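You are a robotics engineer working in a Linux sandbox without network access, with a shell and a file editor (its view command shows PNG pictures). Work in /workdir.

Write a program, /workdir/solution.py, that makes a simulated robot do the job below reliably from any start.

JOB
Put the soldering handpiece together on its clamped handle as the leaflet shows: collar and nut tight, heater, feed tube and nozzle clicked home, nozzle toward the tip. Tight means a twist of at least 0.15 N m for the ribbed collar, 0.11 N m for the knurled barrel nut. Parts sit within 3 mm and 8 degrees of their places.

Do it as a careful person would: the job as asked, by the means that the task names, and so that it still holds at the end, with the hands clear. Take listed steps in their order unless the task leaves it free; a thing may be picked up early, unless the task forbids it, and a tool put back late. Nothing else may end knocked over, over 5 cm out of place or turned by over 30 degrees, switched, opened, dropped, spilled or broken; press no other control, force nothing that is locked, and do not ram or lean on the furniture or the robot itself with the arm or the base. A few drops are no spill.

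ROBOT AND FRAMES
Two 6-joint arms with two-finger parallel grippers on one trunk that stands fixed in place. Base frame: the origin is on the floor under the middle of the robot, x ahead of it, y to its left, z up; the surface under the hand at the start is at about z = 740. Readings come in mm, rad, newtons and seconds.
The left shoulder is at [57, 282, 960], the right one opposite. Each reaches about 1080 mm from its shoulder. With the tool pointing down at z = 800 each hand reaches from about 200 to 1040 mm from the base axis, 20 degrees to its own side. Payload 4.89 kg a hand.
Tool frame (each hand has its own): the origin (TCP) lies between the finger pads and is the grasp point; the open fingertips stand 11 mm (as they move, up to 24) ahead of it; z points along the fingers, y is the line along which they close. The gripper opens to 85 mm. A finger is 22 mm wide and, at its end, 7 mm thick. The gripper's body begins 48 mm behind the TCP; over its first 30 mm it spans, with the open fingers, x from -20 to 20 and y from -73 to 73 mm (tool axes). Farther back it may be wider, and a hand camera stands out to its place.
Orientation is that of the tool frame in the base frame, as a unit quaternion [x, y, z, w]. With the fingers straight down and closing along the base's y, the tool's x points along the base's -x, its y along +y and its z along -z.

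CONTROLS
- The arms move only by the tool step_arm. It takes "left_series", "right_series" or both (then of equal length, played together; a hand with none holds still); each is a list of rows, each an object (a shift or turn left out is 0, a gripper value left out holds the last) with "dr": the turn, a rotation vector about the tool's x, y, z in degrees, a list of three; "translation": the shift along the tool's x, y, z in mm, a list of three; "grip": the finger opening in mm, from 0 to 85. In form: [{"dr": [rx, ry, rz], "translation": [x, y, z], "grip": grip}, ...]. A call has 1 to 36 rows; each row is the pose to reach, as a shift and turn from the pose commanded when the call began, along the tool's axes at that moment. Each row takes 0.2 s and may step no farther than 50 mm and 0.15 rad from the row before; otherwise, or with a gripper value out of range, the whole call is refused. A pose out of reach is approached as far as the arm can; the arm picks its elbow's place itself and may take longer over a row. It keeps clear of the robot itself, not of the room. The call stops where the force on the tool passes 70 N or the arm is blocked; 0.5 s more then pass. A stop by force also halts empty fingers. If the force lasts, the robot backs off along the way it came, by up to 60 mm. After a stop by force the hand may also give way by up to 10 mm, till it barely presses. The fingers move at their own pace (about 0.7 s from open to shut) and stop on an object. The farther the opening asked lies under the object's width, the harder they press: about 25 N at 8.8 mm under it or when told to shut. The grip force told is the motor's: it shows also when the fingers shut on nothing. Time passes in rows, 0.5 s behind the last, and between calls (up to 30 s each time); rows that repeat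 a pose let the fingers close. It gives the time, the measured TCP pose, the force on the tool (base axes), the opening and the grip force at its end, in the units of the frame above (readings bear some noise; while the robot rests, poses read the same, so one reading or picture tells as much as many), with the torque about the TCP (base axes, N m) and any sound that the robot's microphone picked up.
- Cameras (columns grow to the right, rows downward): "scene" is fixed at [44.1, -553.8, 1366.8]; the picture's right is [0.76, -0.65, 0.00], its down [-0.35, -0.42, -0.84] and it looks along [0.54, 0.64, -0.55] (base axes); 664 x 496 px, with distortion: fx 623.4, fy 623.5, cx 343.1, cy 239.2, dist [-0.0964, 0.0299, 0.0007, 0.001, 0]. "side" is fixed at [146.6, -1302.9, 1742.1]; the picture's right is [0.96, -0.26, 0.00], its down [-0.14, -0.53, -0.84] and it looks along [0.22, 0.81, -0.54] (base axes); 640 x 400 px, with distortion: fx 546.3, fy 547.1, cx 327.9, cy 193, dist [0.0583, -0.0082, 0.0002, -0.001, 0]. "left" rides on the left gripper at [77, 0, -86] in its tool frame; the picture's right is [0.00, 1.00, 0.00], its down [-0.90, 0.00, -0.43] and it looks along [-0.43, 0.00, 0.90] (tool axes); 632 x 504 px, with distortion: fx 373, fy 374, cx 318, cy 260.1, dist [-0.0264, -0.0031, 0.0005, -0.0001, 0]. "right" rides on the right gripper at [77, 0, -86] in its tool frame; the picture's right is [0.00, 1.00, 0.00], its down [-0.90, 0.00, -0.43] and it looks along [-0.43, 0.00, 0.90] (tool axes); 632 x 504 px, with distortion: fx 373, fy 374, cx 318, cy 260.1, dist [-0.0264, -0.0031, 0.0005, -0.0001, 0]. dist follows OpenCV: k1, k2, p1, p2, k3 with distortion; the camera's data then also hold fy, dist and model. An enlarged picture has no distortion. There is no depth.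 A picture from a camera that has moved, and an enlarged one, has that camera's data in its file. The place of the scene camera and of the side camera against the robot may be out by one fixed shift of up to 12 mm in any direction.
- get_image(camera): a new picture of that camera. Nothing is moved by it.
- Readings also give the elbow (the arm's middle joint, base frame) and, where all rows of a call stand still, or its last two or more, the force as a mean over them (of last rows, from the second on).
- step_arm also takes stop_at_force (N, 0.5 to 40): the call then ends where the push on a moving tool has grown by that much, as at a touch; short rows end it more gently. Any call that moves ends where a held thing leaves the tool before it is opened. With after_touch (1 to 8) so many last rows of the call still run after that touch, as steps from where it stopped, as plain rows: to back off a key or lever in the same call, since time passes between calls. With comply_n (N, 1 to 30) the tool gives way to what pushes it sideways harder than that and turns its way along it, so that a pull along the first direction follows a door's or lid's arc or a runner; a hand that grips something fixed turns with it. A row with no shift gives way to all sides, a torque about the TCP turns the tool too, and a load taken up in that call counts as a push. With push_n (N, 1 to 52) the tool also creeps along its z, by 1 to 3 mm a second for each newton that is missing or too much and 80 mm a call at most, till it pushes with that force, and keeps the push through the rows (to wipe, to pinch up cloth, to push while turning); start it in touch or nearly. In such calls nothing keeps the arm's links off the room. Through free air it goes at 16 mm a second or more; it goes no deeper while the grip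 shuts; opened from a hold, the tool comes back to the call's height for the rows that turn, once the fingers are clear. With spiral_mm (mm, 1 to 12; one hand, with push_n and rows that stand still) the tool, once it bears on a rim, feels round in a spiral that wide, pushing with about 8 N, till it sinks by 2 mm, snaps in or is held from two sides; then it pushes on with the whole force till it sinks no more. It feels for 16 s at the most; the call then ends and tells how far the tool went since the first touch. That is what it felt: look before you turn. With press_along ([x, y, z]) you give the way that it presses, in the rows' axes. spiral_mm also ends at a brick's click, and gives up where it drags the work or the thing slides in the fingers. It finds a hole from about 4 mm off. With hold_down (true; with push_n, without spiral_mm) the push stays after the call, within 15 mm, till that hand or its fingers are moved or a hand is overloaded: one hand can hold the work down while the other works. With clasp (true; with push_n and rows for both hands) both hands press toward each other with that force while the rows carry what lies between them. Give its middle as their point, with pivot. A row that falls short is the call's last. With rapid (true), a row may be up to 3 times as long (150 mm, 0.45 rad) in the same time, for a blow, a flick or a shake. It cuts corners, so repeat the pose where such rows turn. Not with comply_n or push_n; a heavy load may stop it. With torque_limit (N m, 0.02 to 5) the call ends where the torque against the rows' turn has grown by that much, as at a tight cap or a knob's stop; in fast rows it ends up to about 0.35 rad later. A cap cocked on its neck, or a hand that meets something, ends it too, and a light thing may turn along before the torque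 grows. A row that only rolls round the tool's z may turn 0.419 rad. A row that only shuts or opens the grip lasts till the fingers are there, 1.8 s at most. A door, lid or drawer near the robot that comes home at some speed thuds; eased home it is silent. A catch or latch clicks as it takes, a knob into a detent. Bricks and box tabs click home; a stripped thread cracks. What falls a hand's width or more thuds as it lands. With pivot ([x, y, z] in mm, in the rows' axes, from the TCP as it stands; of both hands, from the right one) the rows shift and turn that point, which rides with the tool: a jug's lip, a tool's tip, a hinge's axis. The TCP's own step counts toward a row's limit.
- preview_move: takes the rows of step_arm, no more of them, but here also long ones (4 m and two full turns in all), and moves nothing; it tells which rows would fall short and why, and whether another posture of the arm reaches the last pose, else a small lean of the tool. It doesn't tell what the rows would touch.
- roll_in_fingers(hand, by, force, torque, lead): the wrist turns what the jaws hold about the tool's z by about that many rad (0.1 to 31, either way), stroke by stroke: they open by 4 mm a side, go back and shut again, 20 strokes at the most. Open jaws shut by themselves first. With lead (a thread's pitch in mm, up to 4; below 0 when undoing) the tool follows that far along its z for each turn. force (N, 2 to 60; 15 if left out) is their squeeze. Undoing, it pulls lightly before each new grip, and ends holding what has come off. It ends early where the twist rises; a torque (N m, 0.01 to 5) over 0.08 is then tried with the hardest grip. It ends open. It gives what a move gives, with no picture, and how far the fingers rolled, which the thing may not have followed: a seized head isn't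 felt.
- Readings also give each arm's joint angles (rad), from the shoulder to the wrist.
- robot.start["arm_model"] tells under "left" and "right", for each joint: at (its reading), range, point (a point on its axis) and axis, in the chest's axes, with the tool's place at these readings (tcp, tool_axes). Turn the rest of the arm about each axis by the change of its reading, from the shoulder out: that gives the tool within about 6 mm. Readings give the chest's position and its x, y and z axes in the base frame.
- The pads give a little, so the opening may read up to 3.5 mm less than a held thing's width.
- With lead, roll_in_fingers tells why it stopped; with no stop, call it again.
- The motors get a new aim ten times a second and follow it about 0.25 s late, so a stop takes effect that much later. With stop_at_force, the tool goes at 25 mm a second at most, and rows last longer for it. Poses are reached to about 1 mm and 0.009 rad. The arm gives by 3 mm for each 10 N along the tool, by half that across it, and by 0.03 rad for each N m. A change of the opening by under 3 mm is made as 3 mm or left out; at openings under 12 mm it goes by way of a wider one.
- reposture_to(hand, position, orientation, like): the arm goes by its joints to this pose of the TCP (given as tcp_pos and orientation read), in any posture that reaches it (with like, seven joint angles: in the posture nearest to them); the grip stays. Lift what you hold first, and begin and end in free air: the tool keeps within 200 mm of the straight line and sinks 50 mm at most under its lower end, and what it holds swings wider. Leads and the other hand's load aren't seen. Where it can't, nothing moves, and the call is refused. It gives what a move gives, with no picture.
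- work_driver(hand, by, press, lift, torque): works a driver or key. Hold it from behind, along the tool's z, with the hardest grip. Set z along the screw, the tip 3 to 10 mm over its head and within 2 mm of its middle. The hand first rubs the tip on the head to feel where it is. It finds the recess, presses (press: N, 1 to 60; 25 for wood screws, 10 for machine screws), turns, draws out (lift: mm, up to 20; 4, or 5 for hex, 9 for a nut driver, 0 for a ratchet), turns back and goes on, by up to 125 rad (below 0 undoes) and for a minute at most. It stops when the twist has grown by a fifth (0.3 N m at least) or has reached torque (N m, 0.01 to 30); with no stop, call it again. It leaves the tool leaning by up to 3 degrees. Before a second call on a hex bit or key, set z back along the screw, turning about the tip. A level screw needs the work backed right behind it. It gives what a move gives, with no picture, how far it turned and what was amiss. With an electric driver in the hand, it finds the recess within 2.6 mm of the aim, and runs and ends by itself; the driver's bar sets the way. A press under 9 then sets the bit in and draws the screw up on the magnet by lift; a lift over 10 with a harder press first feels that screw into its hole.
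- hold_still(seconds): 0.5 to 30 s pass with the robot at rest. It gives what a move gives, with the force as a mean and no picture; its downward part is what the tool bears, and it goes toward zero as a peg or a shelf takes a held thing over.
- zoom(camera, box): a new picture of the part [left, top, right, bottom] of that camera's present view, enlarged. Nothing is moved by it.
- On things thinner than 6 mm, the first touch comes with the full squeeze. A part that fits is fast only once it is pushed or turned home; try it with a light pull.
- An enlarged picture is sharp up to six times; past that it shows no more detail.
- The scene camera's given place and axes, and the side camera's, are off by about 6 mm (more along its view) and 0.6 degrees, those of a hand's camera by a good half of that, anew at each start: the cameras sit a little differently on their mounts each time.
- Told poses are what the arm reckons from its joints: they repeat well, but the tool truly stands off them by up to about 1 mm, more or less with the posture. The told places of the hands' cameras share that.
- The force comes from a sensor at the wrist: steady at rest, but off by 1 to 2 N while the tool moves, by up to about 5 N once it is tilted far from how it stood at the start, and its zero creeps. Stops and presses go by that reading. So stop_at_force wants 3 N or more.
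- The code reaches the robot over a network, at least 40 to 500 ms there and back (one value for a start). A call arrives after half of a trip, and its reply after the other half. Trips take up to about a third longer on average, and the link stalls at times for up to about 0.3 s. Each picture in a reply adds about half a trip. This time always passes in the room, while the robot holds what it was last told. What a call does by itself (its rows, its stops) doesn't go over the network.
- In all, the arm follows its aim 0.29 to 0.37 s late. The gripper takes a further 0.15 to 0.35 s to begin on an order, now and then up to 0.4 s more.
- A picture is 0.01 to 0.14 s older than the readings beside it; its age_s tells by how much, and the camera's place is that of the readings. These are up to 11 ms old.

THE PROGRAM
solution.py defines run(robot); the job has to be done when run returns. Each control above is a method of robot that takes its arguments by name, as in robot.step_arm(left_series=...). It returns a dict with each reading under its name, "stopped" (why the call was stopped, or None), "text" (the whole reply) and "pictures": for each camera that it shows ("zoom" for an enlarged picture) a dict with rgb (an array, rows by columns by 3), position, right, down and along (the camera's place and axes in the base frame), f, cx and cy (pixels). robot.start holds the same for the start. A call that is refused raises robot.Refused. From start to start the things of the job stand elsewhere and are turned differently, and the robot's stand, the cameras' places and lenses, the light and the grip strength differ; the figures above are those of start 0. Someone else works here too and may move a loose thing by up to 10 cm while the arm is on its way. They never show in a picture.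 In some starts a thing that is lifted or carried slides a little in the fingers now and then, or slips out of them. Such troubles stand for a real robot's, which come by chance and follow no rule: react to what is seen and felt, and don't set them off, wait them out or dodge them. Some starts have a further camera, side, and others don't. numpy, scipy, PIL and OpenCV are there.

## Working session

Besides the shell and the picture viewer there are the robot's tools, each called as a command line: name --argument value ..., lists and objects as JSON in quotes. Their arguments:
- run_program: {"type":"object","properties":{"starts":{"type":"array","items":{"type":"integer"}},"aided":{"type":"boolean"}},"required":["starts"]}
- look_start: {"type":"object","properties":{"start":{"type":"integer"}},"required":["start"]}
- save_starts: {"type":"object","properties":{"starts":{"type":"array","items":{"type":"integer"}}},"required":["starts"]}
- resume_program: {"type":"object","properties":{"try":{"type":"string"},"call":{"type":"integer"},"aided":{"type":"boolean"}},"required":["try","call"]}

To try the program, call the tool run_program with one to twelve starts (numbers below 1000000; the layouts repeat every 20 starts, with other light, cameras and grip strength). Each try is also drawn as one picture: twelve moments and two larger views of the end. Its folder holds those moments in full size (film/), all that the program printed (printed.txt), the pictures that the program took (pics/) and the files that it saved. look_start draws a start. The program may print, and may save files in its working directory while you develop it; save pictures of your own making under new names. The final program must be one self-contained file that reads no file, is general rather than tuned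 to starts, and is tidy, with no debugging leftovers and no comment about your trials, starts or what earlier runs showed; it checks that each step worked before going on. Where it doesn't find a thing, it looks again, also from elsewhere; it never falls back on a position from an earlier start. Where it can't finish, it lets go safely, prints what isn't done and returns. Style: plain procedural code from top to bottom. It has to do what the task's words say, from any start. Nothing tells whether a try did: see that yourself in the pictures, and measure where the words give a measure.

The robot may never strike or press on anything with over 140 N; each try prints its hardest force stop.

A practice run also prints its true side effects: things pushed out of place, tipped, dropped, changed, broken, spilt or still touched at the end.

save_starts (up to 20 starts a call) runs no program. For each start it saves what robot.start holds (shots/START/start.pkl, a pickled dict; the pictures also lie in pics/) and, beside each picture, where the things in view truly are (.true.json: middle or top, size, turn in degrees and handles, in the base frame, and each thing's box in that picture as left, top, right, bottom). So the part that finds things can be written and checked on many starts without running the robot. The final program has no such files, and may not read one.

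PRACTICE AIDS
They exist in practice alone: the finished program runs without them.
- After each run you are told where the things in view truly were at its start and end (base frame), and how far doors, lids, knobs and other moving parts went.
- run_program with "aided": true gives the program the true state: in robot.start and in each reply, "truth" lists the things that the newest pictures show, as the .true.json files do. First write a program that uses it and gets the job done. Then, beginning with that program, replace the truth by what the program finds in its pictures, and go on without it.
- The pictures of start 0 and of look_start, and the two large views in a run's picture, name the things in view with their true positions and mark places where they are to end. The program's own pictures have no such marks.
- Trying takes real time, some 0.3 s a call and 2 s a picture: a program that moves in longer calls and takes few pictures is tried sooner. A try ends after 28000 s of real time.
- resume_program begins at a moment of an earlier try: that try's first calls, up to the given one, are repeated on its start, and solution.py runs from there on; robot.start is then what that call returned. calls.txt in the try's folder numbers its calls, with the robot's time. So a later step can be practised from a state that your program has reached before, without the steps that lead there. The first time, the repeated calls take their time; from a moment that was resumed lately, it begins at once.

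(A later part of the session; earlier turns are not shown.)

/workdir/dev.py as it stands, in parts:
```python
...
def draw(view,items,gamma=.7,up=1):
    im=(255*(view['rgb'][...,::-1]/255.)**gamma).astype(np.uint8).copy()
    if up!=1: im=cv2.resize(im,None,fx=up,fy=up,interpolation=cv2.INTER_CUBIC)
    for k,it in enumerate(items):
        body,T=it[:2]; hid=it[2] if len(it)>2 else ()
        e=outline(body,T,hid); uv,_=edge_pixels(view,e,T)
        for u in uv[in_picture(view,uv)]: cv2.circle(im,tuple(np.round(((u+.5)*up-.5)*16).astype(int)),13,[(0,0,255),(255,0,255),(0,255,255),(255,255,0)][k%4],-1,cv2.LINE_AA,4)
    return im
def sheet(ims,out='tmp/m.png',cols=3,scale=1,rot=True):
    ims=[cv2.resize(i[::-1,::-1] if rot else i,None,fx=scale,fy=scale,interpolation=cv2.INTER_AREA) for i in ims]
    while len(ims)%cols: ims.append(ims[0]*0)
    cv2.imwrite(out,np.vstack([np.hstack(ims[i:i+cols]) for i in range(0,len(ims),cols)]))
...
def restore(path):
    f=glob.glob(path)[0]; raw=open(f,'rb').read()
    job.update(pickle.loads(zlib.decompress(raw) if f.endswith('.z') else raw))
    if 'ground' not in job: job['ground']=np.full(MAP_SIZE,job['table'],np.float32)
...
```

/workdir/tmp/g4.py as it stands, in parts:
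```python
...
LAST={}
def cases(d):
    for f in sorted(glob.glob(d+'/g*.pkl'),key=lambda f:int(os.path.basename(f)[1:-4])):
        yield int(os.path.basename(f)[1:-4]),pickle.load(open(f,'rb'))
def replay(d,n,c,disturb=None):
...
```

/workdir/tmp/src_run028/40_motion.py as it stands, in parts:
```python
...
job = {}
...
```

```bash
cd /workdir; cat src/40_motion.py; cat tmp/g4.py; cat tmp/g5.py; cat tmp/q6.py; cat tmp/q7.py
```

```text
# ---------------------------------------------------------------- moving and looking

HANDS = ('left', 'right')
job = {}


class Trouble(Exception):
    """A step that did not work out."""


def other(hand):
    return 'left' if hand == 'right' else 'right'


def act(control, **arguments):
    try:
        reply = getattr(job['robot'], control)(**arguments)
    except job['robot'].Refused as refusal:
        raise Trouble(f'the robot refused a call: {refusal}')
    if 'left_tcp_pos' in reply:
        job['read'] = reply
    trace(control, arguments, reply)  #D
    return reply


def tool(hand):
    return frame(job['read'][hand + '_tcp_pos'], Rotation.from_quat(job['read'][hand + '_orientation']).as_matrix())


def opening(hand):
    return job['read'][hand + '_gripper_width']


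def stance(p, yaw, pitch=0.0):
    """A tool frame; its camera looks along yaw, and pitch lifts the fingers that way."""
    return frame(p) @ turn('z', yaw) @ turn('y', -pitch) @ DOWN


def take_stock(robot):
    """Notes each arm's measures and each hand camera's lens and mount."""
    job.update(robot=robot, read=robot.start, aim={}, arm={}, lens={}, mount={}, trim={}, table=740.0,
               things={}, loose=list(PARTS), clicked=set(), bumps=[], failures=[], worker=None, held=None, spin=0.0)
    chest = frame(robot.start['chest position'], np.array(robot.start['chest axes']).T)
    for hand in HANDS:
        model, picture = robot.start['arm_model'][hand], robot.start['pictures'][hand]
        point, across = apply(chest, model['point']), chest[:3, :3] @ model['axis'][1]
        flat = point - np.outer((point - point[0]) @ across, across)
        job['arm'][hand] = {'base': point[0], 'offset': (point[5] - point[0]) @ across,
                            'upper': np.linalg.norm(flat[3] - flat[1]), 'fore': np.linalg.norm(flat[4] - flat[3]),
                            'wrist': abs(np.subtract(model['point'][6], model['point'][5]) @ model['axis'][5]),
                            'hand': np.linalg.norm(np.subtract(model['tcp'], model['point'][5]))}
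        job['aim'][hand] = tool(hand)
        job['mount'][hand] = inv(tool(hand)) @ prepare(picture)['told']
        job['trim'][hand] = np.eye(4)
        job['lens'][hand] = {'f': picture['f'], 'centre': np.array([picture['cx'], picture['cy']]),
                             'size': np.array(picture['rgb'].shape[1::-1])}


def arm_heading(hand, T):
    """The direction of the upright plane in which the arm lies when its tool is at T."""
    arm = job['arm'][hand]
    wrist = (apply(T, (0, 0, -arm['hand'])) - arm['base'])[:2]
    return heading(wrist) - math.degrees(math.asin(np.clip(arm['offset'] / np.linalg.norm(wrist), -1, 1)))


def between(hand, A, B, pace):
    """Poses from A to B, turning the way that keeps the last joint within its range."""
    ends = []
    for T in (A, B):
        yaw, pitch, roll = Rotation.from_matrix((T @ DOWN)[:3, :3]).as_euler('ZYX', degrees=True)
        ahead = arm_heading(hand, T)
        ends.append(np.array([*T[:3, 3], ahead + wrap(yaw - ahead), pitch, roll]))
    way = ends[1] - ends[0]
    n = max(1, math.ceil(np.linalg.norm(way[:3]) / pace), math.ceil(np.linalg.norm(way[3:]) / 6.5))
    return [frame(e[:3], Rotation.from_euler('ZYX', e[3:], degrees=True).as_matrix()) @ DOWN
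            for e in np.linspace(ends[0], ends[1], n + 1)[1:]]


def resume_aim(hand):
    """Takes up the arm's own pose as the one commanded, after a call that ended elsewhere."""
    now, aim = tool(hand), job['aim'][hand]
    job['aim'][hand] = frame(now[:3, 3], aim[:3, :3]) if np.linalg.norm(rotvec(inv(aim) @ now)) < 0.8 else now


def play(hand, poses, grip=None, **options):
    """Sends poses as rows; gives the last reply."""
    for k in range(0, len(poses), 36):
        steps = [inv(job['aim'][hand]) @ T for T in poses[k:k + 36]]
        rows = [{'translation': D[:3, 3].tolist(), 'dr': rotvec(D).tolist()} for D in steps]
        if grip is not None:
            rows[0]['grip'] = float(np.clip(grip, 0, 85))
        reply = act('step_arm', **{hand + '_series': rows}, **options)
        job['aim'][hand] = poses[k:k + 36][-1]
        if reply['stopped']:
            resume_aim(hand)
        mind_held(reply)
        if reply['stopped']:
            break
    return reply


def mind_held(reply):
    """Notes a held part's click, and its loss."""
    if job['held']:
        name, hand, _ = job['held']
        if opening(hand) < 1.5:
            job['held'] = None
            raise Trouble(f'the {name} slipped out of the fingers')
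        if 'snap' in reply['text']:
            job['clicked'].add(name)


def move(hand, *targets, grip=None, pace=35.0, within=1.8):
    """Moves through free air by way of the targets and makes sure that the tool arrives within so many mm."""
    for _ in range(3):
        poses = [job['aim'][hand]]
        for T in targets:
            poses += between(hand, poses[-1], T, pace)
        reply = play(hand, poses[1:], grip)
        if reply['stopped']:
            raise Trouble(f'the {hand} arm was stopped: {reply["stopped"]}')
        miss = inv(targets[-1]) @ tool(hand)
        distance = max(np.linalg.norm(miss[:3, 3]), 1.8 * np.linalg.norm(rotvec(miss)))
        if distance > 1.8:
            resume_aim(hand)
        if distance <= within:
            return
        targets = targets[-1:]
    raise Trouble(f'the {hand} arm does not reach its aim')


def at_height(T, z):
    return shift(z=z - T[2, 3]) @ T


def travel(hand, T, grip=None, below=0.0, within=1.8):
    """Goes to T over the top of everything; below is how far a held part hangs under the fingers."""
    now = job['aim'][hand]
    z = job['table'] + 275 + below
    move(hand, at_height(now, max(z, now[2, 3])), at_height(T, max(z, T[2, 3])), T, grip=grip, within=within)


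def feel(hand, way, force, pace=2.0):
    """Shifts the tool by way till it meets that force; tells whether it did."""
    start, way = job['aim'][hand], np.array(way, float)
    if not play(hand, between(hand, start, frame(way) @ start, pace), stop_at_force=force)['stopped']:
        return False
    job['aim'][hand] = frame(way * ((tool(hand) - start)[:3, 3] @ way) / (way @ way)) @ start
    return True


def set_fingers(hand, width):
    play(hand, [job['aim'][hand]], grip=width)
    return opening(hand)


def parked(hand):
    return stance((400, 330 if hand == 'left' else -330, job['table'] + 350), 0)


def park(hand):
    if np.linalg.norm((job['aim'][hand] - parked(hand))[:3, 3]) > 10:
        travel(hand, parked(hand))


def camera(hand, T=None):
    return (tool(hand) if T is None else T) @ job['mount'][hand] @ job['trim'][hand]


def mounted(view, hand):
    """Adds to a hand camera's view where the camera and the fingers stand."""
    view.update(hand=hand, eye=view['told'] @ job['trim'][hand], tool=view['told'] @ inv(job['mount'][hand]),
                fingers=shroud(opening(hand)))
    keep(view)  #D
    return view


def look(hand, point=None, size=0.0):
    """A hand camera's view, or its part that is size mm high round a point."""
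    if point is None:
        return mounted(prepare(act('get_image', camera=hand)['pictures'][hand]), hand)
    lens, q = job['lens'][hand], apply(inv(camera(hand)), point)
    half = lens['size'] / 2 * np.clip(size * lens['f'] / max(q[2], 1) / lens['size'][1], 1 / 7, 1)
    middle = np.clip(pixels(lens, q), half, lens['size'] - half)
    box = [*(middle - half).tolist(), *(middle + half).tolist()]
    return mounted(prepare(act('zoom', camera=hand, box=box)['pictures']['zoom']), hand)


def panorama(hand, n=3):
    """A hand camera's whole view, sharpened piece by piece with enlarged pictures."""
    whole, size = act('get_image', camera=hand)['pictures'][hand], job['lens'][hand]['size']
    canvas = cv2.resize(prepare(whole)['rgb'], None, fx=n, fy=n)
    f, cx, cy = n * whole['f'], n * whole['cx'] + (n - 1) / 2, n * whole['cy'] + (n - 1) / 2
    for corner in itertools.product(np.linspace(0, 1 - 1.04 / n, n), repeat=2):
        box = [*(size * corner).tolist(), *(size * np.add(corner, 1.04 / n) - 0.01).tolist()]
        piece = act('zoom', camera=hand, box=box)['pictures']['zoom']
        k = f / piece['f']
        laid = cv2.warpAffine(cv2.cvtColor(np.uint8(piece['rgb']), cv2.COLOR_RGB2RGBA),
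                              np.array([[k, 0, cx - k * piece['cx']], [0, k, cy - k * piece['cy']]]), canvas.shape[1::-1])
        inside = laid[..., 3] == 255
        new = laid[inside][:, :3]
        gain = np.median((canvas[inside][::7] + 1.0) / (new[::7] + 1.0), axis=0)
        canvas[inside] = np.minimum(new * gain + 0.5, 255)
    view = mounted(prepare(dict(whole, rgb=canvas, f=f, cx=cx, cy=cy, dist=None)), hand)
    edge_field(view, n)
    del view['tone']
    return view
"replay gauges of a run: g4.py RUN part|all [first|all] S.."
exec(open('/workdir/dev.py').read())
import sys,io,contextlib,time
os.makedirs('tmp/out',exist_ok=True)
show_sights=lambda tag,s,x: LAST.update(s=s,x=x)
LAST={}
def cases(d):
    for f in sorted(glob.glob(d+'/g*.pkl'),key=lambda f:int(os.path.basename(f)[1:-4])):
        yield int(os.path.basename(f)[1:-4]),pickle.load(open(f,'rb'))
def replay(d,n,c,disturb=None):
    global look,tool
    onto,mouth,first,held,things,w=c; name,hand,H=held
    vs={hand:loadv(d,n),other(hand):loadv(d,n+1)}; vs[hand]['fingers']=shroud(w)
    if disturb is not None: H=inv(vs[hand]['tool'])@disturb(vs[hand]['tool']@H)
    look=lambda h,*a: vs[h]; tool=lambda h: vs[h]['tool']
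    job.update(held=(name,hand,H),things=things); job['read'][hand+'_gripper_width']=w
    if first: job['gauged']=None
    os.chdir('tmp/out'); out=io.StringIO(); r=None
    try:
        with contextlib.redirect_stdout(out): r=gauge(onto,mouth,first)
    except Trouble as t: out.write('FAIL')
    finally: os.chdir('/workdir')
    counts=[int(in_picture(v,pixels(v,apply(p(LAST['x']),contour(b,p(LAST['x']),h)[:,:3]))).sum()) for v,b,p,h in LAST['s']]
    return r,out.getvalue().strip().replace('\n',' || '),counts
if __name__=='__main__':
  run_,part,which=sys.argv[1:4]
  for s in sys.argv[4:]:
    d=f'/workdir/runs/{run_}_start{s}'; restore(d+'/s*_surveyed*'); job['gauged']=None; k=0
    for n,c in cases(d):
        if part not in ('all',c[3][0]) or which=='first' and not c[2]: continue
        k+=1
        if s=='79' and n>400: break
        r,text,counts=replay(d,n,c)
        print(s,n,text,counts,flush=True)
import sys
args=sys.argv[1:]
exec(open('/workdir/tmp/g4.py').read().replace("if __name__=='__main__':","if 0:"))
d=f'/workdir/runs/{args[0]}'; restore(d+'/s*_surveyed*'); job['gauged']=None; ims=[]
for n,c in cases(d):
    if str(n) in args[1:]:
        r,text,counts=replay(d,n,c); print(text,counts)
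        S,x=LAST['s'],LAST['x']
        for k in (0,2): ims.append(draw(S[k][0],[(b,p(x),h) for v,b,p,h in S[k:k+2]]))
sheet(ims,cols=2)
exec(open('/workdir/dev.py').read())
import sys,time,re,builtins
ims=[]
show=lambda tag,v,items:ims.append(draw(v,items))
print=lambda *a,**k:None
truth={101:-90,102:-88,103:-92,104:-93,105:-90,106:-92,107:-92,108:-89,109:-89,110:-91,111:-92,112:-92}
for s in map(int,sys.argv[1:]):
    d=f'/workdir/runs/028_start{s}'; out=[]
    for f in sorted(glob.glob(d+'/s*_carried_nozzle.pkl.z')):
        restore(f); T=job['things'].get('nozzle'); n=int(os.path.basename(f)[1:].split('_')[0])
        m=pickle.load(open(f'{d}/v{n:03d}.pkl','rb'))
        if T is not None: out.append('%d: %.1f (az %.0f)'%(n,askew('nozzle',T),heading(m['eye'][:3,2])))
    builtins.print(s,'H yaw %.1f'%heading(job['things']['handle'][:3,0]),'true',truth[s]+90,out,flush=True)
exec(open('/workdir/dev.py').read())
import sys,time,re,builtins
for d in sorted(glob.glob('/workdir/runs/028_start*')+glob.glob('/workdir/runs/021_start*')+glob.glob('/workdir/runs/023_start*')):
    gs=sorted((int(os.path.basename(g)[1:-4]),g) for g in glob.glob(d+'/g*.pkl'))
    log=open(d+'/log.txt').read().split('\n')
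    for f in sorted(glob.glob(d+'/s*_carried_nozzle.pkl.z')):
        restore(f); T=job['things'].get('nozzle'); n=int(os.path.basename(f)[1:].split('_')[0])
        if T is None or not on_guide('nozzle',T) or abs(job['spin'])>1: continue
        k,g=[x for x in gs if x[0]<n][-1]
        onto,mouth,first,(name,hand,held),things,w=pickle.load(open(g,'rb'))
        G=inv(held)
        i=next(j for j,l in enumerate(log) if l.startswith(f'== snap carried_nozzle call {n} '))
        pr=[l for l in log[:i] if l.startswith('pressed')][-1].split()[2]
        al=[l for l in log[:i] if l.startswith('align')][-1]
        j=max(j for j,l in enumerate(log[:i]) if l.startswith('align'))
        Fs=[re.search(r'F (\[[^]]*\])',l).group(1)+('s' if 'snap' in l else '') for l in log[j:i] if 'stop_at_force' in l and l.startswith('   #')]
        print(d[-12:],hand[0],'phi %4.0f'%wrap(heading(G[:3,1])-90),'slant %2.0f'%slant(G),'spin %5.1f'%askew('nozzle',T),'pressed',pr,al[17:40],' '.join(Fs[-2:]))
```

```bash
cd /workdir; time ./py tmp/g4.py 028 nozzle all 101 104 111 112 2>&1 | cut -c1-260; cat dev.py
```

```text
101 428 gauge nozzle wide [0.69 0.8  0.72 0.62] slid [-0.15  1.06  0.49] [-0.02 -0.14 -8.69] [0.71 2.   0.26] [-1.84 -0.99  0.96] [123, 131, 59, 128]
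101 431 gauge nozzle  [0.65 0.62 0.6  0.67] slid [ 0.   -0.   -0.01] [ 0.02  0.06 -0.27] [0.74 1.69 0.41] [-1.75 -0.78  0.85] [119, 28, 51, 119]
101 455 gauge nozzle wide [0.67 0.81 0.7  0.61] slid [0.44 0.98 0.33] [ 0.18  0.12 -0.27] [0.87 1.17 0.73] [-1.34 -0.73  0.06] [120, 223, 38, 124]
101 458 gauge nozzle  [0.62 0.79 0.72 0.63] slid [ 0.01 -0.05 -0.03] [ 0.1   0.07 -0.1 ] [0.62 1.35 0.66] [-1.37 -0.7   0.2 ] [113, 171, 36, 115]
101 461 gauge nozzle  [0.58 0.72 0.69 0.67] slid [ 0.02 -0.01 -0.01] [ 0.06  0.07 -0.06] [0.78 1.26 0.63] [-1.42 -0.74  0.16] [111, 169, 36, 114]
101 464 gauge nozzle  [0.62 0.76 0.73 0.64] slid [ 0.02 -0.05 -0.02] [ 0.09  0.06 -0.04] [0.71 1.3  0.62] [-1.4  -0.68  0.22] [112, 171, 36, 118]
101 467 gauge nozzle  [0.62 0.75 0.66 0.64] slid [-0.01 -0.03 -0.01] [ 0.05  0.06 -0.04] [0.57 1.2  0.6 ] [-1.3  -0.57  0.24] [113, 170, 36, 118]
101 470 gauge nozzle  [0.63 0.76 0.67 0.69] slid [ 0.02 -0.01 -0.01] [0.06 0.04 0.01] [0.57 1.18 0.66] [-1.31 -0.53  0.2 ] [113, 170, 36, 117]
104 425 gauge nozzle wide [0.66 0.82 0.7  0.74] slid [ 0.35  0.94 -0.09] [ 0.14 -0.1  -4.41] [-0.15 -0.19  0.2 ] [-2.03 -1.59  0.24] [132, 148, 55, 124]
104 428 gauge nozzle  [0.59 0.88 0.65 0.73] slid [-0.04 -0.01 -0.03] [ 0.11  0.12 -0.37] [-0.3  -0.14  0.33] [-2.08 -1.52  0.26] [133, 111, 54, 112]
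104 431 gauge nozzle  [0.64 0.87 0.59 0.73] slid [-0.01 -0.03 -0.  ] [ 0.17 -0.01 -0.03] [-0.17 -0.09  0.45] [-2.19 -1.49  0.15] [134, 100, 53, 117]
104 455 gauge nozzle wide [0.57 0.81 0.66 0.75] slid [-0.07  0.88  0.96] [ 0.4  -0.01 -4.08] [0.34 0.1  0.36] [-2.23 -1.67  0.16] [124, 211, 32, 124]
104 458 gauge nozzle  [0.59 0.85 0.57 0.74] slid [-0.05 -0.05 -0.01] [0.23 0.01 0.12] [0.2  0.15 0.52] [-2.11 -1.58 -0.01] [116, 172, 32, 114]
104 461 gauge nozzle  [0.6  0.85 0.49 0.73] slid [-0.   -0.05  0.  ] [ 0.1  -0.06  0.24] [0.24 0.09 0.49] [-2.09 -1.56 -0.01] [116, 164, 32, 114]
104 465 gauge nozzle  [0.59 0.85 0.55 0.74] slid [-0.   -0.02  0.02] [0.07 0.04 0.25] [ 0.25 -0.03  0.61] [-2.04 -1.5  -0.17] [117, 166, 33, 118]
104 468 gauge nozzle  [0.59 0.84 0.55 0.73] slid [ 0.   -0.01 -0.02] [0.06 0.02 0.28] [ 0.26 -0.14  0.35] [-1.95 -1.49  0.07] [116, 163, 32, 113]
104 492 gauge nozzle wide [0.56 0.83 0.68 0.73] slid [0.04 0.87 1.04] [ 0.36 -0.01 -4.17] [0.23 0.06 0.48] [-1.86 -1.53  0.27] [124, 208, 31, 126]
104 495 gauge nozzle  [0.58 0.84 0.39 0.72] slid [-0.02 -0.04 -0.  ] [0.23 0.   0.01] [ 0.25 -0.11  0.41] [-1.9  -1.48  0.11] [115, 168, 31, 116]
104 498 gauge nozzle  [0.6  0.85 0.5  0.72] slid [-0.   -0.04 -0.01] [0.12 0.04 0.18] [0.19 0.06 0.46] [-1.95 -1.46  0.11] [117, 162, 31, 115]
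104 523 gauge nozzle wide [0.62 0.82 0.66 0.73] slid [0.   0.85 0.57] [ 0.37 -0.06 -4.2 ] [ 0.52 -0.35  0.36] [-2.04 -1.05  0.06] [121, 210, 32, 125]
104 526 gauge nozzle  [0.61 0.86 0.58 0.74] slid [-0.02 -0.04 -0.02] [ 0.22 -0.01  0.17] [ 0.4  -0.08  0.41] [-2.05 -1.05  0.04] [117, 164, 32, 117]
104 550 gauge nozzle wide [0.6  0.83 0.59 0.73] slid [0.52 0.92 0.55] [ 0.3  -0.09 10.12] [0.67 0.03 0.43] [-2.25 -1.52  0.17] [124, 209, 33, 124]
104 553 gauge nozzle  [0.6  0.79 0.35 0.73] slid [-0.01 -0.02 -0.  ] [0.27 0.09 0.06] [ 0.29 -0.01  0.5 ] [-1.87 -1.31  0.12] [117, 165, 32, 114]
104 577 gauge nozzle wide [0.56 0.84 0.75 0.71] slid [-0.13  0.91  1.06] [ 0.38  1.94 -4.38] [ 0.53 -0.02  0.36] [-2.09 -1.33  0.36] [123, 207, 33, 126]
104 580 gauge nozzle  [0.57 0.86 0.5  0.7 ] slid [ 0.01 -0.06  0.02] [ 0.24 -0.24 -0.11] [0.44 0.19 0.35] [-2.1  -1.32  0.37] [119, 170, 34, 115]
111 380 gauge nozzle wide [0.59 0.84 0.49 0.74] slid [ 3.14 -1.    0.03] [  0.16  -0.03 -15.58] [0.82 0.97 0.05] [-1.24 -0.86  1.22] [142, 141, 55, 128]
111 383 gauge nozzle  [0.54 0.62 0.2  0.7 ] slid [-0.   -0.   -0.01] [ 0.07 -0.    0.01] [ 0.84  1.02 -0.13] [-1.36 -0.96  1.42] || gauge nozzle wide [0.48 0.74 0.53 0.72] slid [-1.03  0.03 -0.5 ] [ 0.01 -0.07  0.15] [0.79 1.18 0.06] [-1.44 -1.06  1.26] [136, 
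111 386 gauge nozzle  [0.5  0.73 0.48 0.71] slid [ 0.01 -0.04  0.01] [-0.04 -0.14  0.04] [0.79 1.23 0.06] [-1.42 -1.05  1.34] [136, 33, 27, 119]
111 389 gauge nozzle  [0.49 0.76 0.53 0.73] slid [ 0.01  0.01 -0.  ] [ 0.01 -0.09  0.02] [ 0.83  1.06 -0.03] [-1.41 -0.97  1.33] || gauge nozzle wide [0.49 0.74 0.58 0.73] slid [-0.03 -0.01 -0.03] [ 0.03 -0.08  0.01] [ 0.86  0.96 -0.01] [-1.41 -0.9   1.3 ] [13
111 392 gauge nozzle  [0.46 0.63 0.5  0.75] slid [-0.    0.02  0.  ] [ 0.12 -0.17 -0.24] [ 0.79  1.09 -0.01] [-1.47 -0.88  1.31] || gauge nozzle wide [0.49 0.55 0.6  0.75] slid [0.28 0.01 0.52] [ 0.17 -0.26 -0.42] [ 0.78  1.32 -0.13] [-1.6  -1.01  1.47] [133, 
111 396 gauge nozzle  [0.49 0.55 0.69 0.75] slid [-0.03  0.06 -0.02] [ 0.16  0.09 -0.33] [ 0.68  1.48 -0.18] [-1.6  -1.01  1.58] || gauge nozzle wide [0.48 0.62 0.71 0.75] slid [-0.14  0.13 -0.02] [ 0.05 -0.18 -0.32] [ 0.68  1.44 -0.18] [-1.45 -1.1   1.54] [13
111 399 gauge nozzle  [0.44 0.56 0.49 0.74] slid [-0.03 -0.01 -0.03] [0.01 0.03 0.12] [ 0.87  1.43 -0.32] [-1.58 -1.18  1.67] || gauge nozzle wide [0.72 0.79 0.51 0.73] slid [-2.51  2.19  0.46] [-0.54 -0.34 39.78] [0.91 0.96 0.05] [-1.38 -0.86  1.22] [99, 40, 
111 402 gauge nozzle  [0.67 0.85 0.73 0.73] slid [-0.01 -0.01 -0.03] [-0.03  0.07  0.01] [ 0.83  0.92 -0.13] [-1.44 -0.76  1.43] [98, 173, 80, 122]
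111 405 gauge nozzle  [0.66 0.85 0.71 0.74] slid [ 0.01 -0.01  0.  ] [ 0.03 -0.01  0.  ] [ 0.83  0.96 -0.11] [-1.47 -0.68  1.47] [98, 177, 78, 122]
111 408 gauge nozzle  [0.67 0.85 0.67 0.74] slid [ 0.01  0.   -0.03] [ 0.03 -0.02 -0.01] [ 1.12  1.05 -0.43] [-1.74 -0.82  1.75] [98, 178, 81, 122]
111 434 gauge nozzle wide [0.76 0.82 0.44 0.77] slid [-0.58 -0.06  0.65] [ -0.03   0.09 -10.04] [ 0.84 -0.67  0.56] [-1.1   0.04  0.73] [102, 168, 27, 126]
111 437 gauge nozzle  [0.74 0.81 0.12 0.77] slid [-0.   -0.02 -0.  ] [0.01 0.04 0.01] [ 0.46 -0.9   0.88] [-1.02 -0.13  0.62] || gauge nozzle wide [0.74 0.78 0.31 0.77] slid [ 0.04 -0.03 -0.06] [ 0.03  0.03 -0.01] [ 0.46 -1.15  0.49] [-0.98  0.18  1.  ] [103, 
112 384 gauge nozzle wide [0.64 0.8  0.62 0.74] slid [-0.28 -1.08 -0.06] [ -0.18   1.8  -10.08] [ 0.34 -0.44  0.41] [-0.47  2.37 -0.01] [134, 142, 81, 126]
112 387 gauge nozzle  [0.54 0.42 0.58 0.72] slid [ 0.03  0.01 -0.02] [-0.    0.01  0.05] [ 0.49 -0.8   0.41] [-0.49  2.67  0.04] [125, 24, 55, 118]
112 390 gauge nozzle  [0.55 0.6  0.56 0.73] slid [ 0.01 -0.   -0.  ] [-0.13  0.03  0.4 ] [ 0.33 -0.71  0.55] [-0.67  2.78  0.06] [125, 33, 55, 118]
112 394 gauge nozzle  [0.5  0.67 0.64 0.75] slid [ 0.01  0.02 -0.02] [-0.1  -0.04 -0.02] [ 0.4  -0.74  0.38] [-0.73  2.86  0.19] || gauge nozzle wide [0.7  0.66 0.68 0.74] slid [0.01 0.01 0.06] [ 0.05 -0.14  7.02] [ 0.38 -0.75  0.26] [-0.6   2.76  0.26] [135, 
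112 397 gauge nozzle  [0.68 0.81 0.52 0.74] slid [-0.03  0.    0.01] [-0.04 -0.17  0.67] [ 0.33 -0.5   0.31] [-0.79  2.71  0.32] [142, 84, 55, 118]
112 400 gauge nozzle  [0.69 0.83 0.47 0.68] slid [-0.05  0.02 -0.02] [-0.02 -0.16  0.2 ] [ 0.59 -0.61  0.26] [-0.96  2.67  0.34] [141, 83, 54, 122]
112 424 gauge nozzle wide [0.78 0.85 0.55 0.7 ] slid [-0.95  0.64  0.91] [-0.34  0.33 -4.18] [0.73 0.73 0.1 ] [-0.61 -2.11  0.45] [108, 143, 31, 127]
112 427 gauge nozzle  [0.71 0.93 0.53 0.72] slid [ 0.01  0.1  -0.  ] [-0.25  0.11  0.28] [0.79 0.72 0.04] [-0.77 -2.2   0.58] [109, 63, 30, 117]
112 430 gauge nozzle  [0.75 0.9  0.49 0.74] slid [0.01 0.08 0.  ] [-0.23  0.01  0.29] [0.69 0.66 0.09] [-0.87 -2.34  0.6 ] [107, 66, 30, 119]
112 433 gauge nozzle  [0.76 0.92 0.5  0.73] slid [ 0.01  0.07 -0.01] [-0.17  0.02  0.24] [0.64 0.48 0.14] [-1.   -2.39  0.62] [113, 61, 30, 119]
import glob,pickle,json,os
for f in sorted(glob.glob('/workdir/src/[0-9]*.py')): exec(compile(open(f).read(),f,'exec'))
np.set_printoptions(precision=2,suppress=True,linewidth=150)
def load(path):
    if os.path.exists(path+'.pkl'): d=pickle.load(open(path+'.pkl','rb'))
    else: d=json.load(open(path+'.json'))
    d['rgb']=cv2.imread(path+'.png')[...,::-1]
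    return prepare(d)
def draw(view,items,gamma=.7,up=1):
    im=(255*(view['rgb'][...,::-1]/255.)**gamma).astype(np.uint8).copy()
    if up!=1: im=cv2.resize(im,None,fx=up,fy=up,interpolation=cv2.INTER_CUBIC)
    for k,it in enumerate(items):
        body,T=it[:2]; hid=it[2] if len(it)>2 else ()
        e=outline(body,T,hid); uv,_=edge_pixels(view,e,T)
        for u in uv[in_picture(view,uv)]: cv2.circle(im,tuple(np.round(((u+.5)*up-.5)*16).astype(int)),13,[(0,0,255),(255,0,255),(0,255,255),(255,255,0)][k%4],-1,cv2.LINE_AA,4)
    return im
def sheet(ims,out='tmp/m.png',cols=3,scale=1,rot=True):
    ims=[cv2.resize(i[::-1,::-1] if rot else i,None,fx=scale,fy=scale,interpolation=cv2.INTER_AREA) for i in ims]
    while len(ims)%cols: ims.append(ims[0]*0)
    cv2.imwrite(out,np.vstack([np.hstack(ims[i:i+cols]) for i in range(0,len(ims),cols)]))
def section(view,T,rmax,z0,z1,s=12,gamma=.6):
    "image on the plane through the body's axis that faces the camera, with mm ticks"
    e=inv(T)[:3,3]; a=math.atan2(e[1],e[0])+math.pi/2
    r,z=np.meshgrid(np.arange(-rmax,rmax,1/s),np.arange(z1,z0,-1/s))
    P=np.stack([r*math.cos(a),r*math.sin(a),z],-1)
    im=sample(view['rgb'],pixels(view,apply(T,P)))[...,::-1]
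    im=(255*(im/255.)**gamma).astype(np.uint8).copy()
    for zz in range(int(z0)+1,int(z1)):
        y=int(round((z1-zz)*s)); cv2.line(im,(0,y),(14 if zz%5==0 else 6,y),(0,0,255),1)
        if zz%5==0: cv2.putText(im,str(zz),(15,y+4),0,.4,(0,0,255),1)
    return im
def restore(path):
    f=glob.glob(path)[0]; raw=open(f,'rb').read()
    job.update(pickle.loads(zlib.decompress(raw) if f.endswith('.z') else raw))
    if 'ground' not in job: job['ground']=np.full(MAP_SIZE,job['table'],np.float32)
def loadv(run,n):
    "view number n of a run (matched to its picture by the camera data)"
    d=glob.glob(f'/workdir/runs/{run}*')[0] if '/' not in run else run
    m=pickle.load(open(f'{d}/v{n:03d}.pkl','rb'))
    fs=[f for f in sorted(glob.glob(f'{d}/pics/*.json')) if 'true' not in f]
    hit=[f for f in fs for j in [json.load(open(f))] if np.allclose(j['position'],m['told'][:3,3],atol=.02) and abs(j['f']-m['f'])<.02 and np.allclose([j['cx'],j['cy']],m['centre'],atol=.02)]
    v=load(hit[0][:-5]); v['fingers']=gripper(85)[:7]; v.update(m); v['n']=n; return v
def raw_pic(f):
    d=json.load(open(f)); d['rgb']=cv2.imread(f[:-5]+'.png')[...,::-1]; return d
def pano(run,n):
    "rebuilds the panorama that ended with call n of a run"
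    d=glob.glob(f'/workdir/runs/{run}*')[0]; m=pickle.load(open(f'{d}/v{n:03d}.pkl','rb'))
    fs=[f for f in sorted(glob.glob(f'{d}/pics/*.json'),key=lambda f:int(os.path.basename(f).split('_')[0])) if 'true' not in f]
    ks=[k for k,f in enumerate(fs) if 'zoom' not in f and k+9<len(fs) and all('zoom' in g for g in fs[k+1:k+10]) and np.allclose(json.load(open(f))['position'],m['told'][:3,3],atol=.02)]
    k=min(ks,key=lambda k:abs(int(os.path.basename(fs[k]).split('_')[0])-(n-9)))
    queue=[raw_pic(f) for f in fs[k:k+10]]; g=globals(); old=g['act'],g['keep']
    g['act']=lambda c,**a:{'pictures':{x:queue[0] for x in ('zoom','left','right')} if queue else None,'_':queue.pop(0)}
    g['keep']=lambda v:None
    job['read'][m['hand']+'_gripper_width']=85
    v=panorama(m['hand']); g['act'],g['keep']=old; v['n']=n; return v
def panos(run):
    d=glob.glob(f'/workdir/runs/{run}*')[0]
    return [int(f[-7:-4]) for f in sorted(glob.glob(d+'/v*.pkl')) for m in [pickle.load(open(f,'rb'))] if abs(m['centre'][0]-950)<60 and 1000<m['f']<1250]
real	1m3.525s
user	1m2.920s
sys	0m0.772s
```

```bash
cd /workdir; ./py tmp/q7.py 2>&1 | cut -c1-220
```

```text
/021_start76 l phi  164 slant  0 spin   0.1 pressed -0.4 [-0.08 -0.34 -0.02] til [-0.6, 0.0, -0.6] [-3.5, 2.1, 20.6]s
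/021_start77 r phi -165 slant  1 spin   0.1 pressed -1.1 [ 0.17 -0.07  0.86] til [-0.9, -0.1, 0.0] [-4.0, -1.5, 16.3]s
/021_start78 r phi -151 slant 10 spin  -1.7 pressed -0.2 [-0.05 -0.1   0.35] til [1.2, -0.1, 0.8] [-0.2, -3.1, 17.8]s
/021_start80 r phi -166 slant  0 spin  -3.7 pressed -0.5 [-0.31  0.15 -0.32] til [-1.2, -0.5, 1.2] [-1.4, -2.6, 16.5]s
/021_start81 r phi -166 slant  0 spin  -0.7 pressed -0.2 [-0.16 -0.24  0.04] til [-1.1, -0.8, -0.2] [-4.3, -2.9, 18.2]s
/021_start82 r phi -165 slant  0 spin  -0.3 pressed -1.8 [-0.08 -0.26  0.25] til [0.5, -1.3, 0.3] [0.0, -4.3, 16.4]s
/021_start83 l phi -165 slant  0 spin  -0.8 pressed -0.1 [ 0.29 -0.14 -0.24] til [-0.7, -0.5, -1.5] [-3.6, 1.2, 19.4]s
/021_start84 r phi -167 slant  0 spin  -2.3 pressed 0.5 [0.14 0.01 0.26] tilts  [-0.3, 0.3, 1.8] [-0.9, -1.6, 21.8]s
/021_start86 r phi -165 slant  0 spin  -1.1 pressed 0.9 [ 0.12  0.22 -0.08] til [0.3, 0.9, -0.8] [-2.3, -1.7, 20.7]s
/021_start87 r phi -165 slant  0 spin   0.3 pressed -1.9 [ 0.25 -0.43 -0.1 ] til [-0.1, -0.4, 0.1] [-2.4, -1.4, 15.9]s
/023_start89 r phi -178 slant  0 spin -13.2 pressed -0.3 [ 0.07 -0.46  0.14] til [1.4, -0.8, -0.2] [-2.0, -4.6, 18.0]s
/023_start89 l phi -173 slant  1 spin  -5.0 pressed -0.7 [-0.21  0.26 -0.27] til [0.3, 0.8, -0.2] [-2.8, 2.4, 17.6]s
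/023_start90 l phi  135 slant 10 spin   1.4 pressed -0.3 [-0.26 -0.29  0.06] til [0.1, 0.1, 0.3] [-1.2, 0.6, 17.0]s
/023_start96 l phi -164 slant  1 spin   1.3 pressed -1.1 [-0.24  0.33 -0.08] til [0.5, 0.0, 1.0] [-1.2, -0.2, 18.4]s
/023_start98 l phi -151 slant 10 spin  -1.9 pressed -2.0 [-0.34  0.12  0.55] til [0.8, -0.5, 0.4] [-0.7, -1.0, 14.3]s
028_start101 r phi -174 slant  0 spin  -9.6 pressed -0.3 [0.01 0.41 0.37] tilts  [-0.8, -0.1, -1.2] [-4.4, -2.7, 16.7]s
028_start101 r phi  -16 slant 10 spin  -0.4 pressed -0.1 [ 0.56 -0.03 -0.38] til [-0.7, -0.1, -2.4] [-3.5, -1.0, 17.3]s
028_start102 r phi -164 slant  0 spin   0.3 pressed -3.7 [-0.07  0.23  0.15] til [-0.2, -0.3, -0.2] [-2.2, -2.1, 11.5]s
028_start103 r phi -133 slant 64 spin  -2.3 pressed -1.5 [ 0.41  0.14 -0.05] til [-0.5, 0.3, -1.0] [-1.9, -0.7, 20.4]s
028_start104 r phi -169 slant  0 spin  -5.1 pressed -3.4 [-0.45 -0.15 -0.13] til [-0.3, -0.5, 0.2] [-1.9, -1.2, 12.2]s
028_start104 r phi  -19 slant  1 spin  -4.6 pressed -4.1 [ 0.03 -0.39  0.24] til [-1.1, 0.3, 1.1] [-2.1, -0.7, 12.0]s
028_start104 r phi  -19 slant  1 spin  -4.9 pressed -3.7 [ 0.07 -0.22  0.21] til [-0.5, -0.4, -0.1] [-2.4, -0.7, 11.8]s
028_start104 r phi  -19 slant  0 spin  12.7 pressed -3.0 [-0.15  0.24 -0.29] til [-0.8, -0.4, 0.1] [-1.9, -0.3, 11.9]s
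028_start104 r phi   -5 slant  0 spin  -7.8 pressed -2.9 [ 0.13 -0.02  0.03] til [-0.5, -0.3, -0.2] [-2.2, -1.2, 11.6]s
028_start104 r phi  -19 slant  2 spin  -4.4 pressed -0.1 [-0.25  0.15  0.27] til [-1.0, -0.5, 0.2] [-2.9, -1.8, 19.8]s
028_start105 r phi -166 slant  1 spin  -0.9 pressed -3.8 [-0.2   0.42  0.39] til [-0.5, 1.0, 1.4] [-1.0, 0.5, 12.9]s
028_start106 r phi -166 slant  0 spin  -3.3 pressed -0.2 [ 0.25  0.04 -0.03] til [0.2, 0.1, 0.3] [-1.4, -2.9, 20.1]s
028_start107 r phi -166 slant  1 spin  -2.7 pressed -3.0 [ 0.26 -0.12 -0.14] til [0.6, 0.3, 0.5] [-2.7, -0.6, 12.0]s
028_start108 l phi  165 slant  0 spin   1.1 pressed 0.1 [-0.29  0.04 -0.01] til [0.7, 0.3, 0.6] [-3.6, 2.1, 20.7]s
028_start109 r phi -165 slant  1 spin   0.2 pressed -1.9 [0.11 0.34 0.58] tilts  [-0.4, 0.1, 0.6] [-2.7, -1.0, 16.9]s
028_start110 r phi -164 slant  1 spin  -1.4 pressed -1.0 [-0.02  0.06  0.7 ] til [-0.3, 0.3, 1.4] [-0.6, 0.4, 15.7]s
028_start111 r phi -141 slant  1 spin  12.3 pressed -1.8 [ 0.33 -0.3  -0.06] til [0.0, -0.6, 0.3] [-1.3, -1.6, 13.3]s
028_start111 l phi -175 slant  0 spin  -0.0 pressed -2.8 [ 0.01  0.1  -0.21] til [1.3, 0.4, 0.1] [-1.0, 1.4, 12.8]s
028_start112 r phi -167 slant  2 spin  -4.8 pressed -0.2 [-0.26 -0.27  0.05] til [-0.6, 0.9, 1.2] [-2.3, -0.8, 18.7]s
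028_start112 l phi -169 slant  1 spin   0.7 pressed -0.4 [ 0.46 -0.16 -0.23] til [0.5, 0.3, -0.1] [-2.8, 2.9, 19.1]s
```

```bash
cd /workdir; cat > tmp/g6.py <<'E'
import sys
args=sys.argv[1:]
exec(open('/workdir/tmp/g4.py').read().replace("if __name__=='__main__':","if 0:"))
ims=[]
for a in args:
    s,nn=a.split(':')
    d=f'/workdir/runs/028_start{s}'; restore(d+'/s*_surveyed*'); job['gauged']=None
    for n,c in cases(d):
        if str(n)==nn:
            r,text,counts=replay(d,n,c); print(text,counts)
            S,x=LAST['s'],LAST['x']
            for k in (0,2):
                ims.append(draw(S[k][0],[]))
                ims.append(draw(S[k][0],[(b,p(x),h) for v,b,p,h in S[k:k+2]]))
sheet(ims,cols=4,scale=0.75)
E
./py tmp/g6.py 101:428 104:425 104:455
```

```text
gauge nozzle wide [0.69 0.8  0.72 0.62] slid [-0.15  1.06  0.49] [-0.02 -0.14 -8.69] [0.71 2.   0.26] [-1.84 -0.99  0.96] [123, 131, 59, 128]
gauge nozzle wide [0.66 0.82 0.7  0.74] slid [ 0.35  0.94 -0.09] [ 0.14 -0.1  -4.41] [-0.15 -0.19  0.2 ] [-2.03 -1.59  0.24] [132, 148, 55, 124]
gauge nozzle wide [0.57 0.81 0.66 0.75] slid [-0.07  0.88  0.96] [ 0.4  -0.01 -4.08] [0.34 0.1  0.36] [-2.23 -1.67  0.16] [124, 211, 32, 124]
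```

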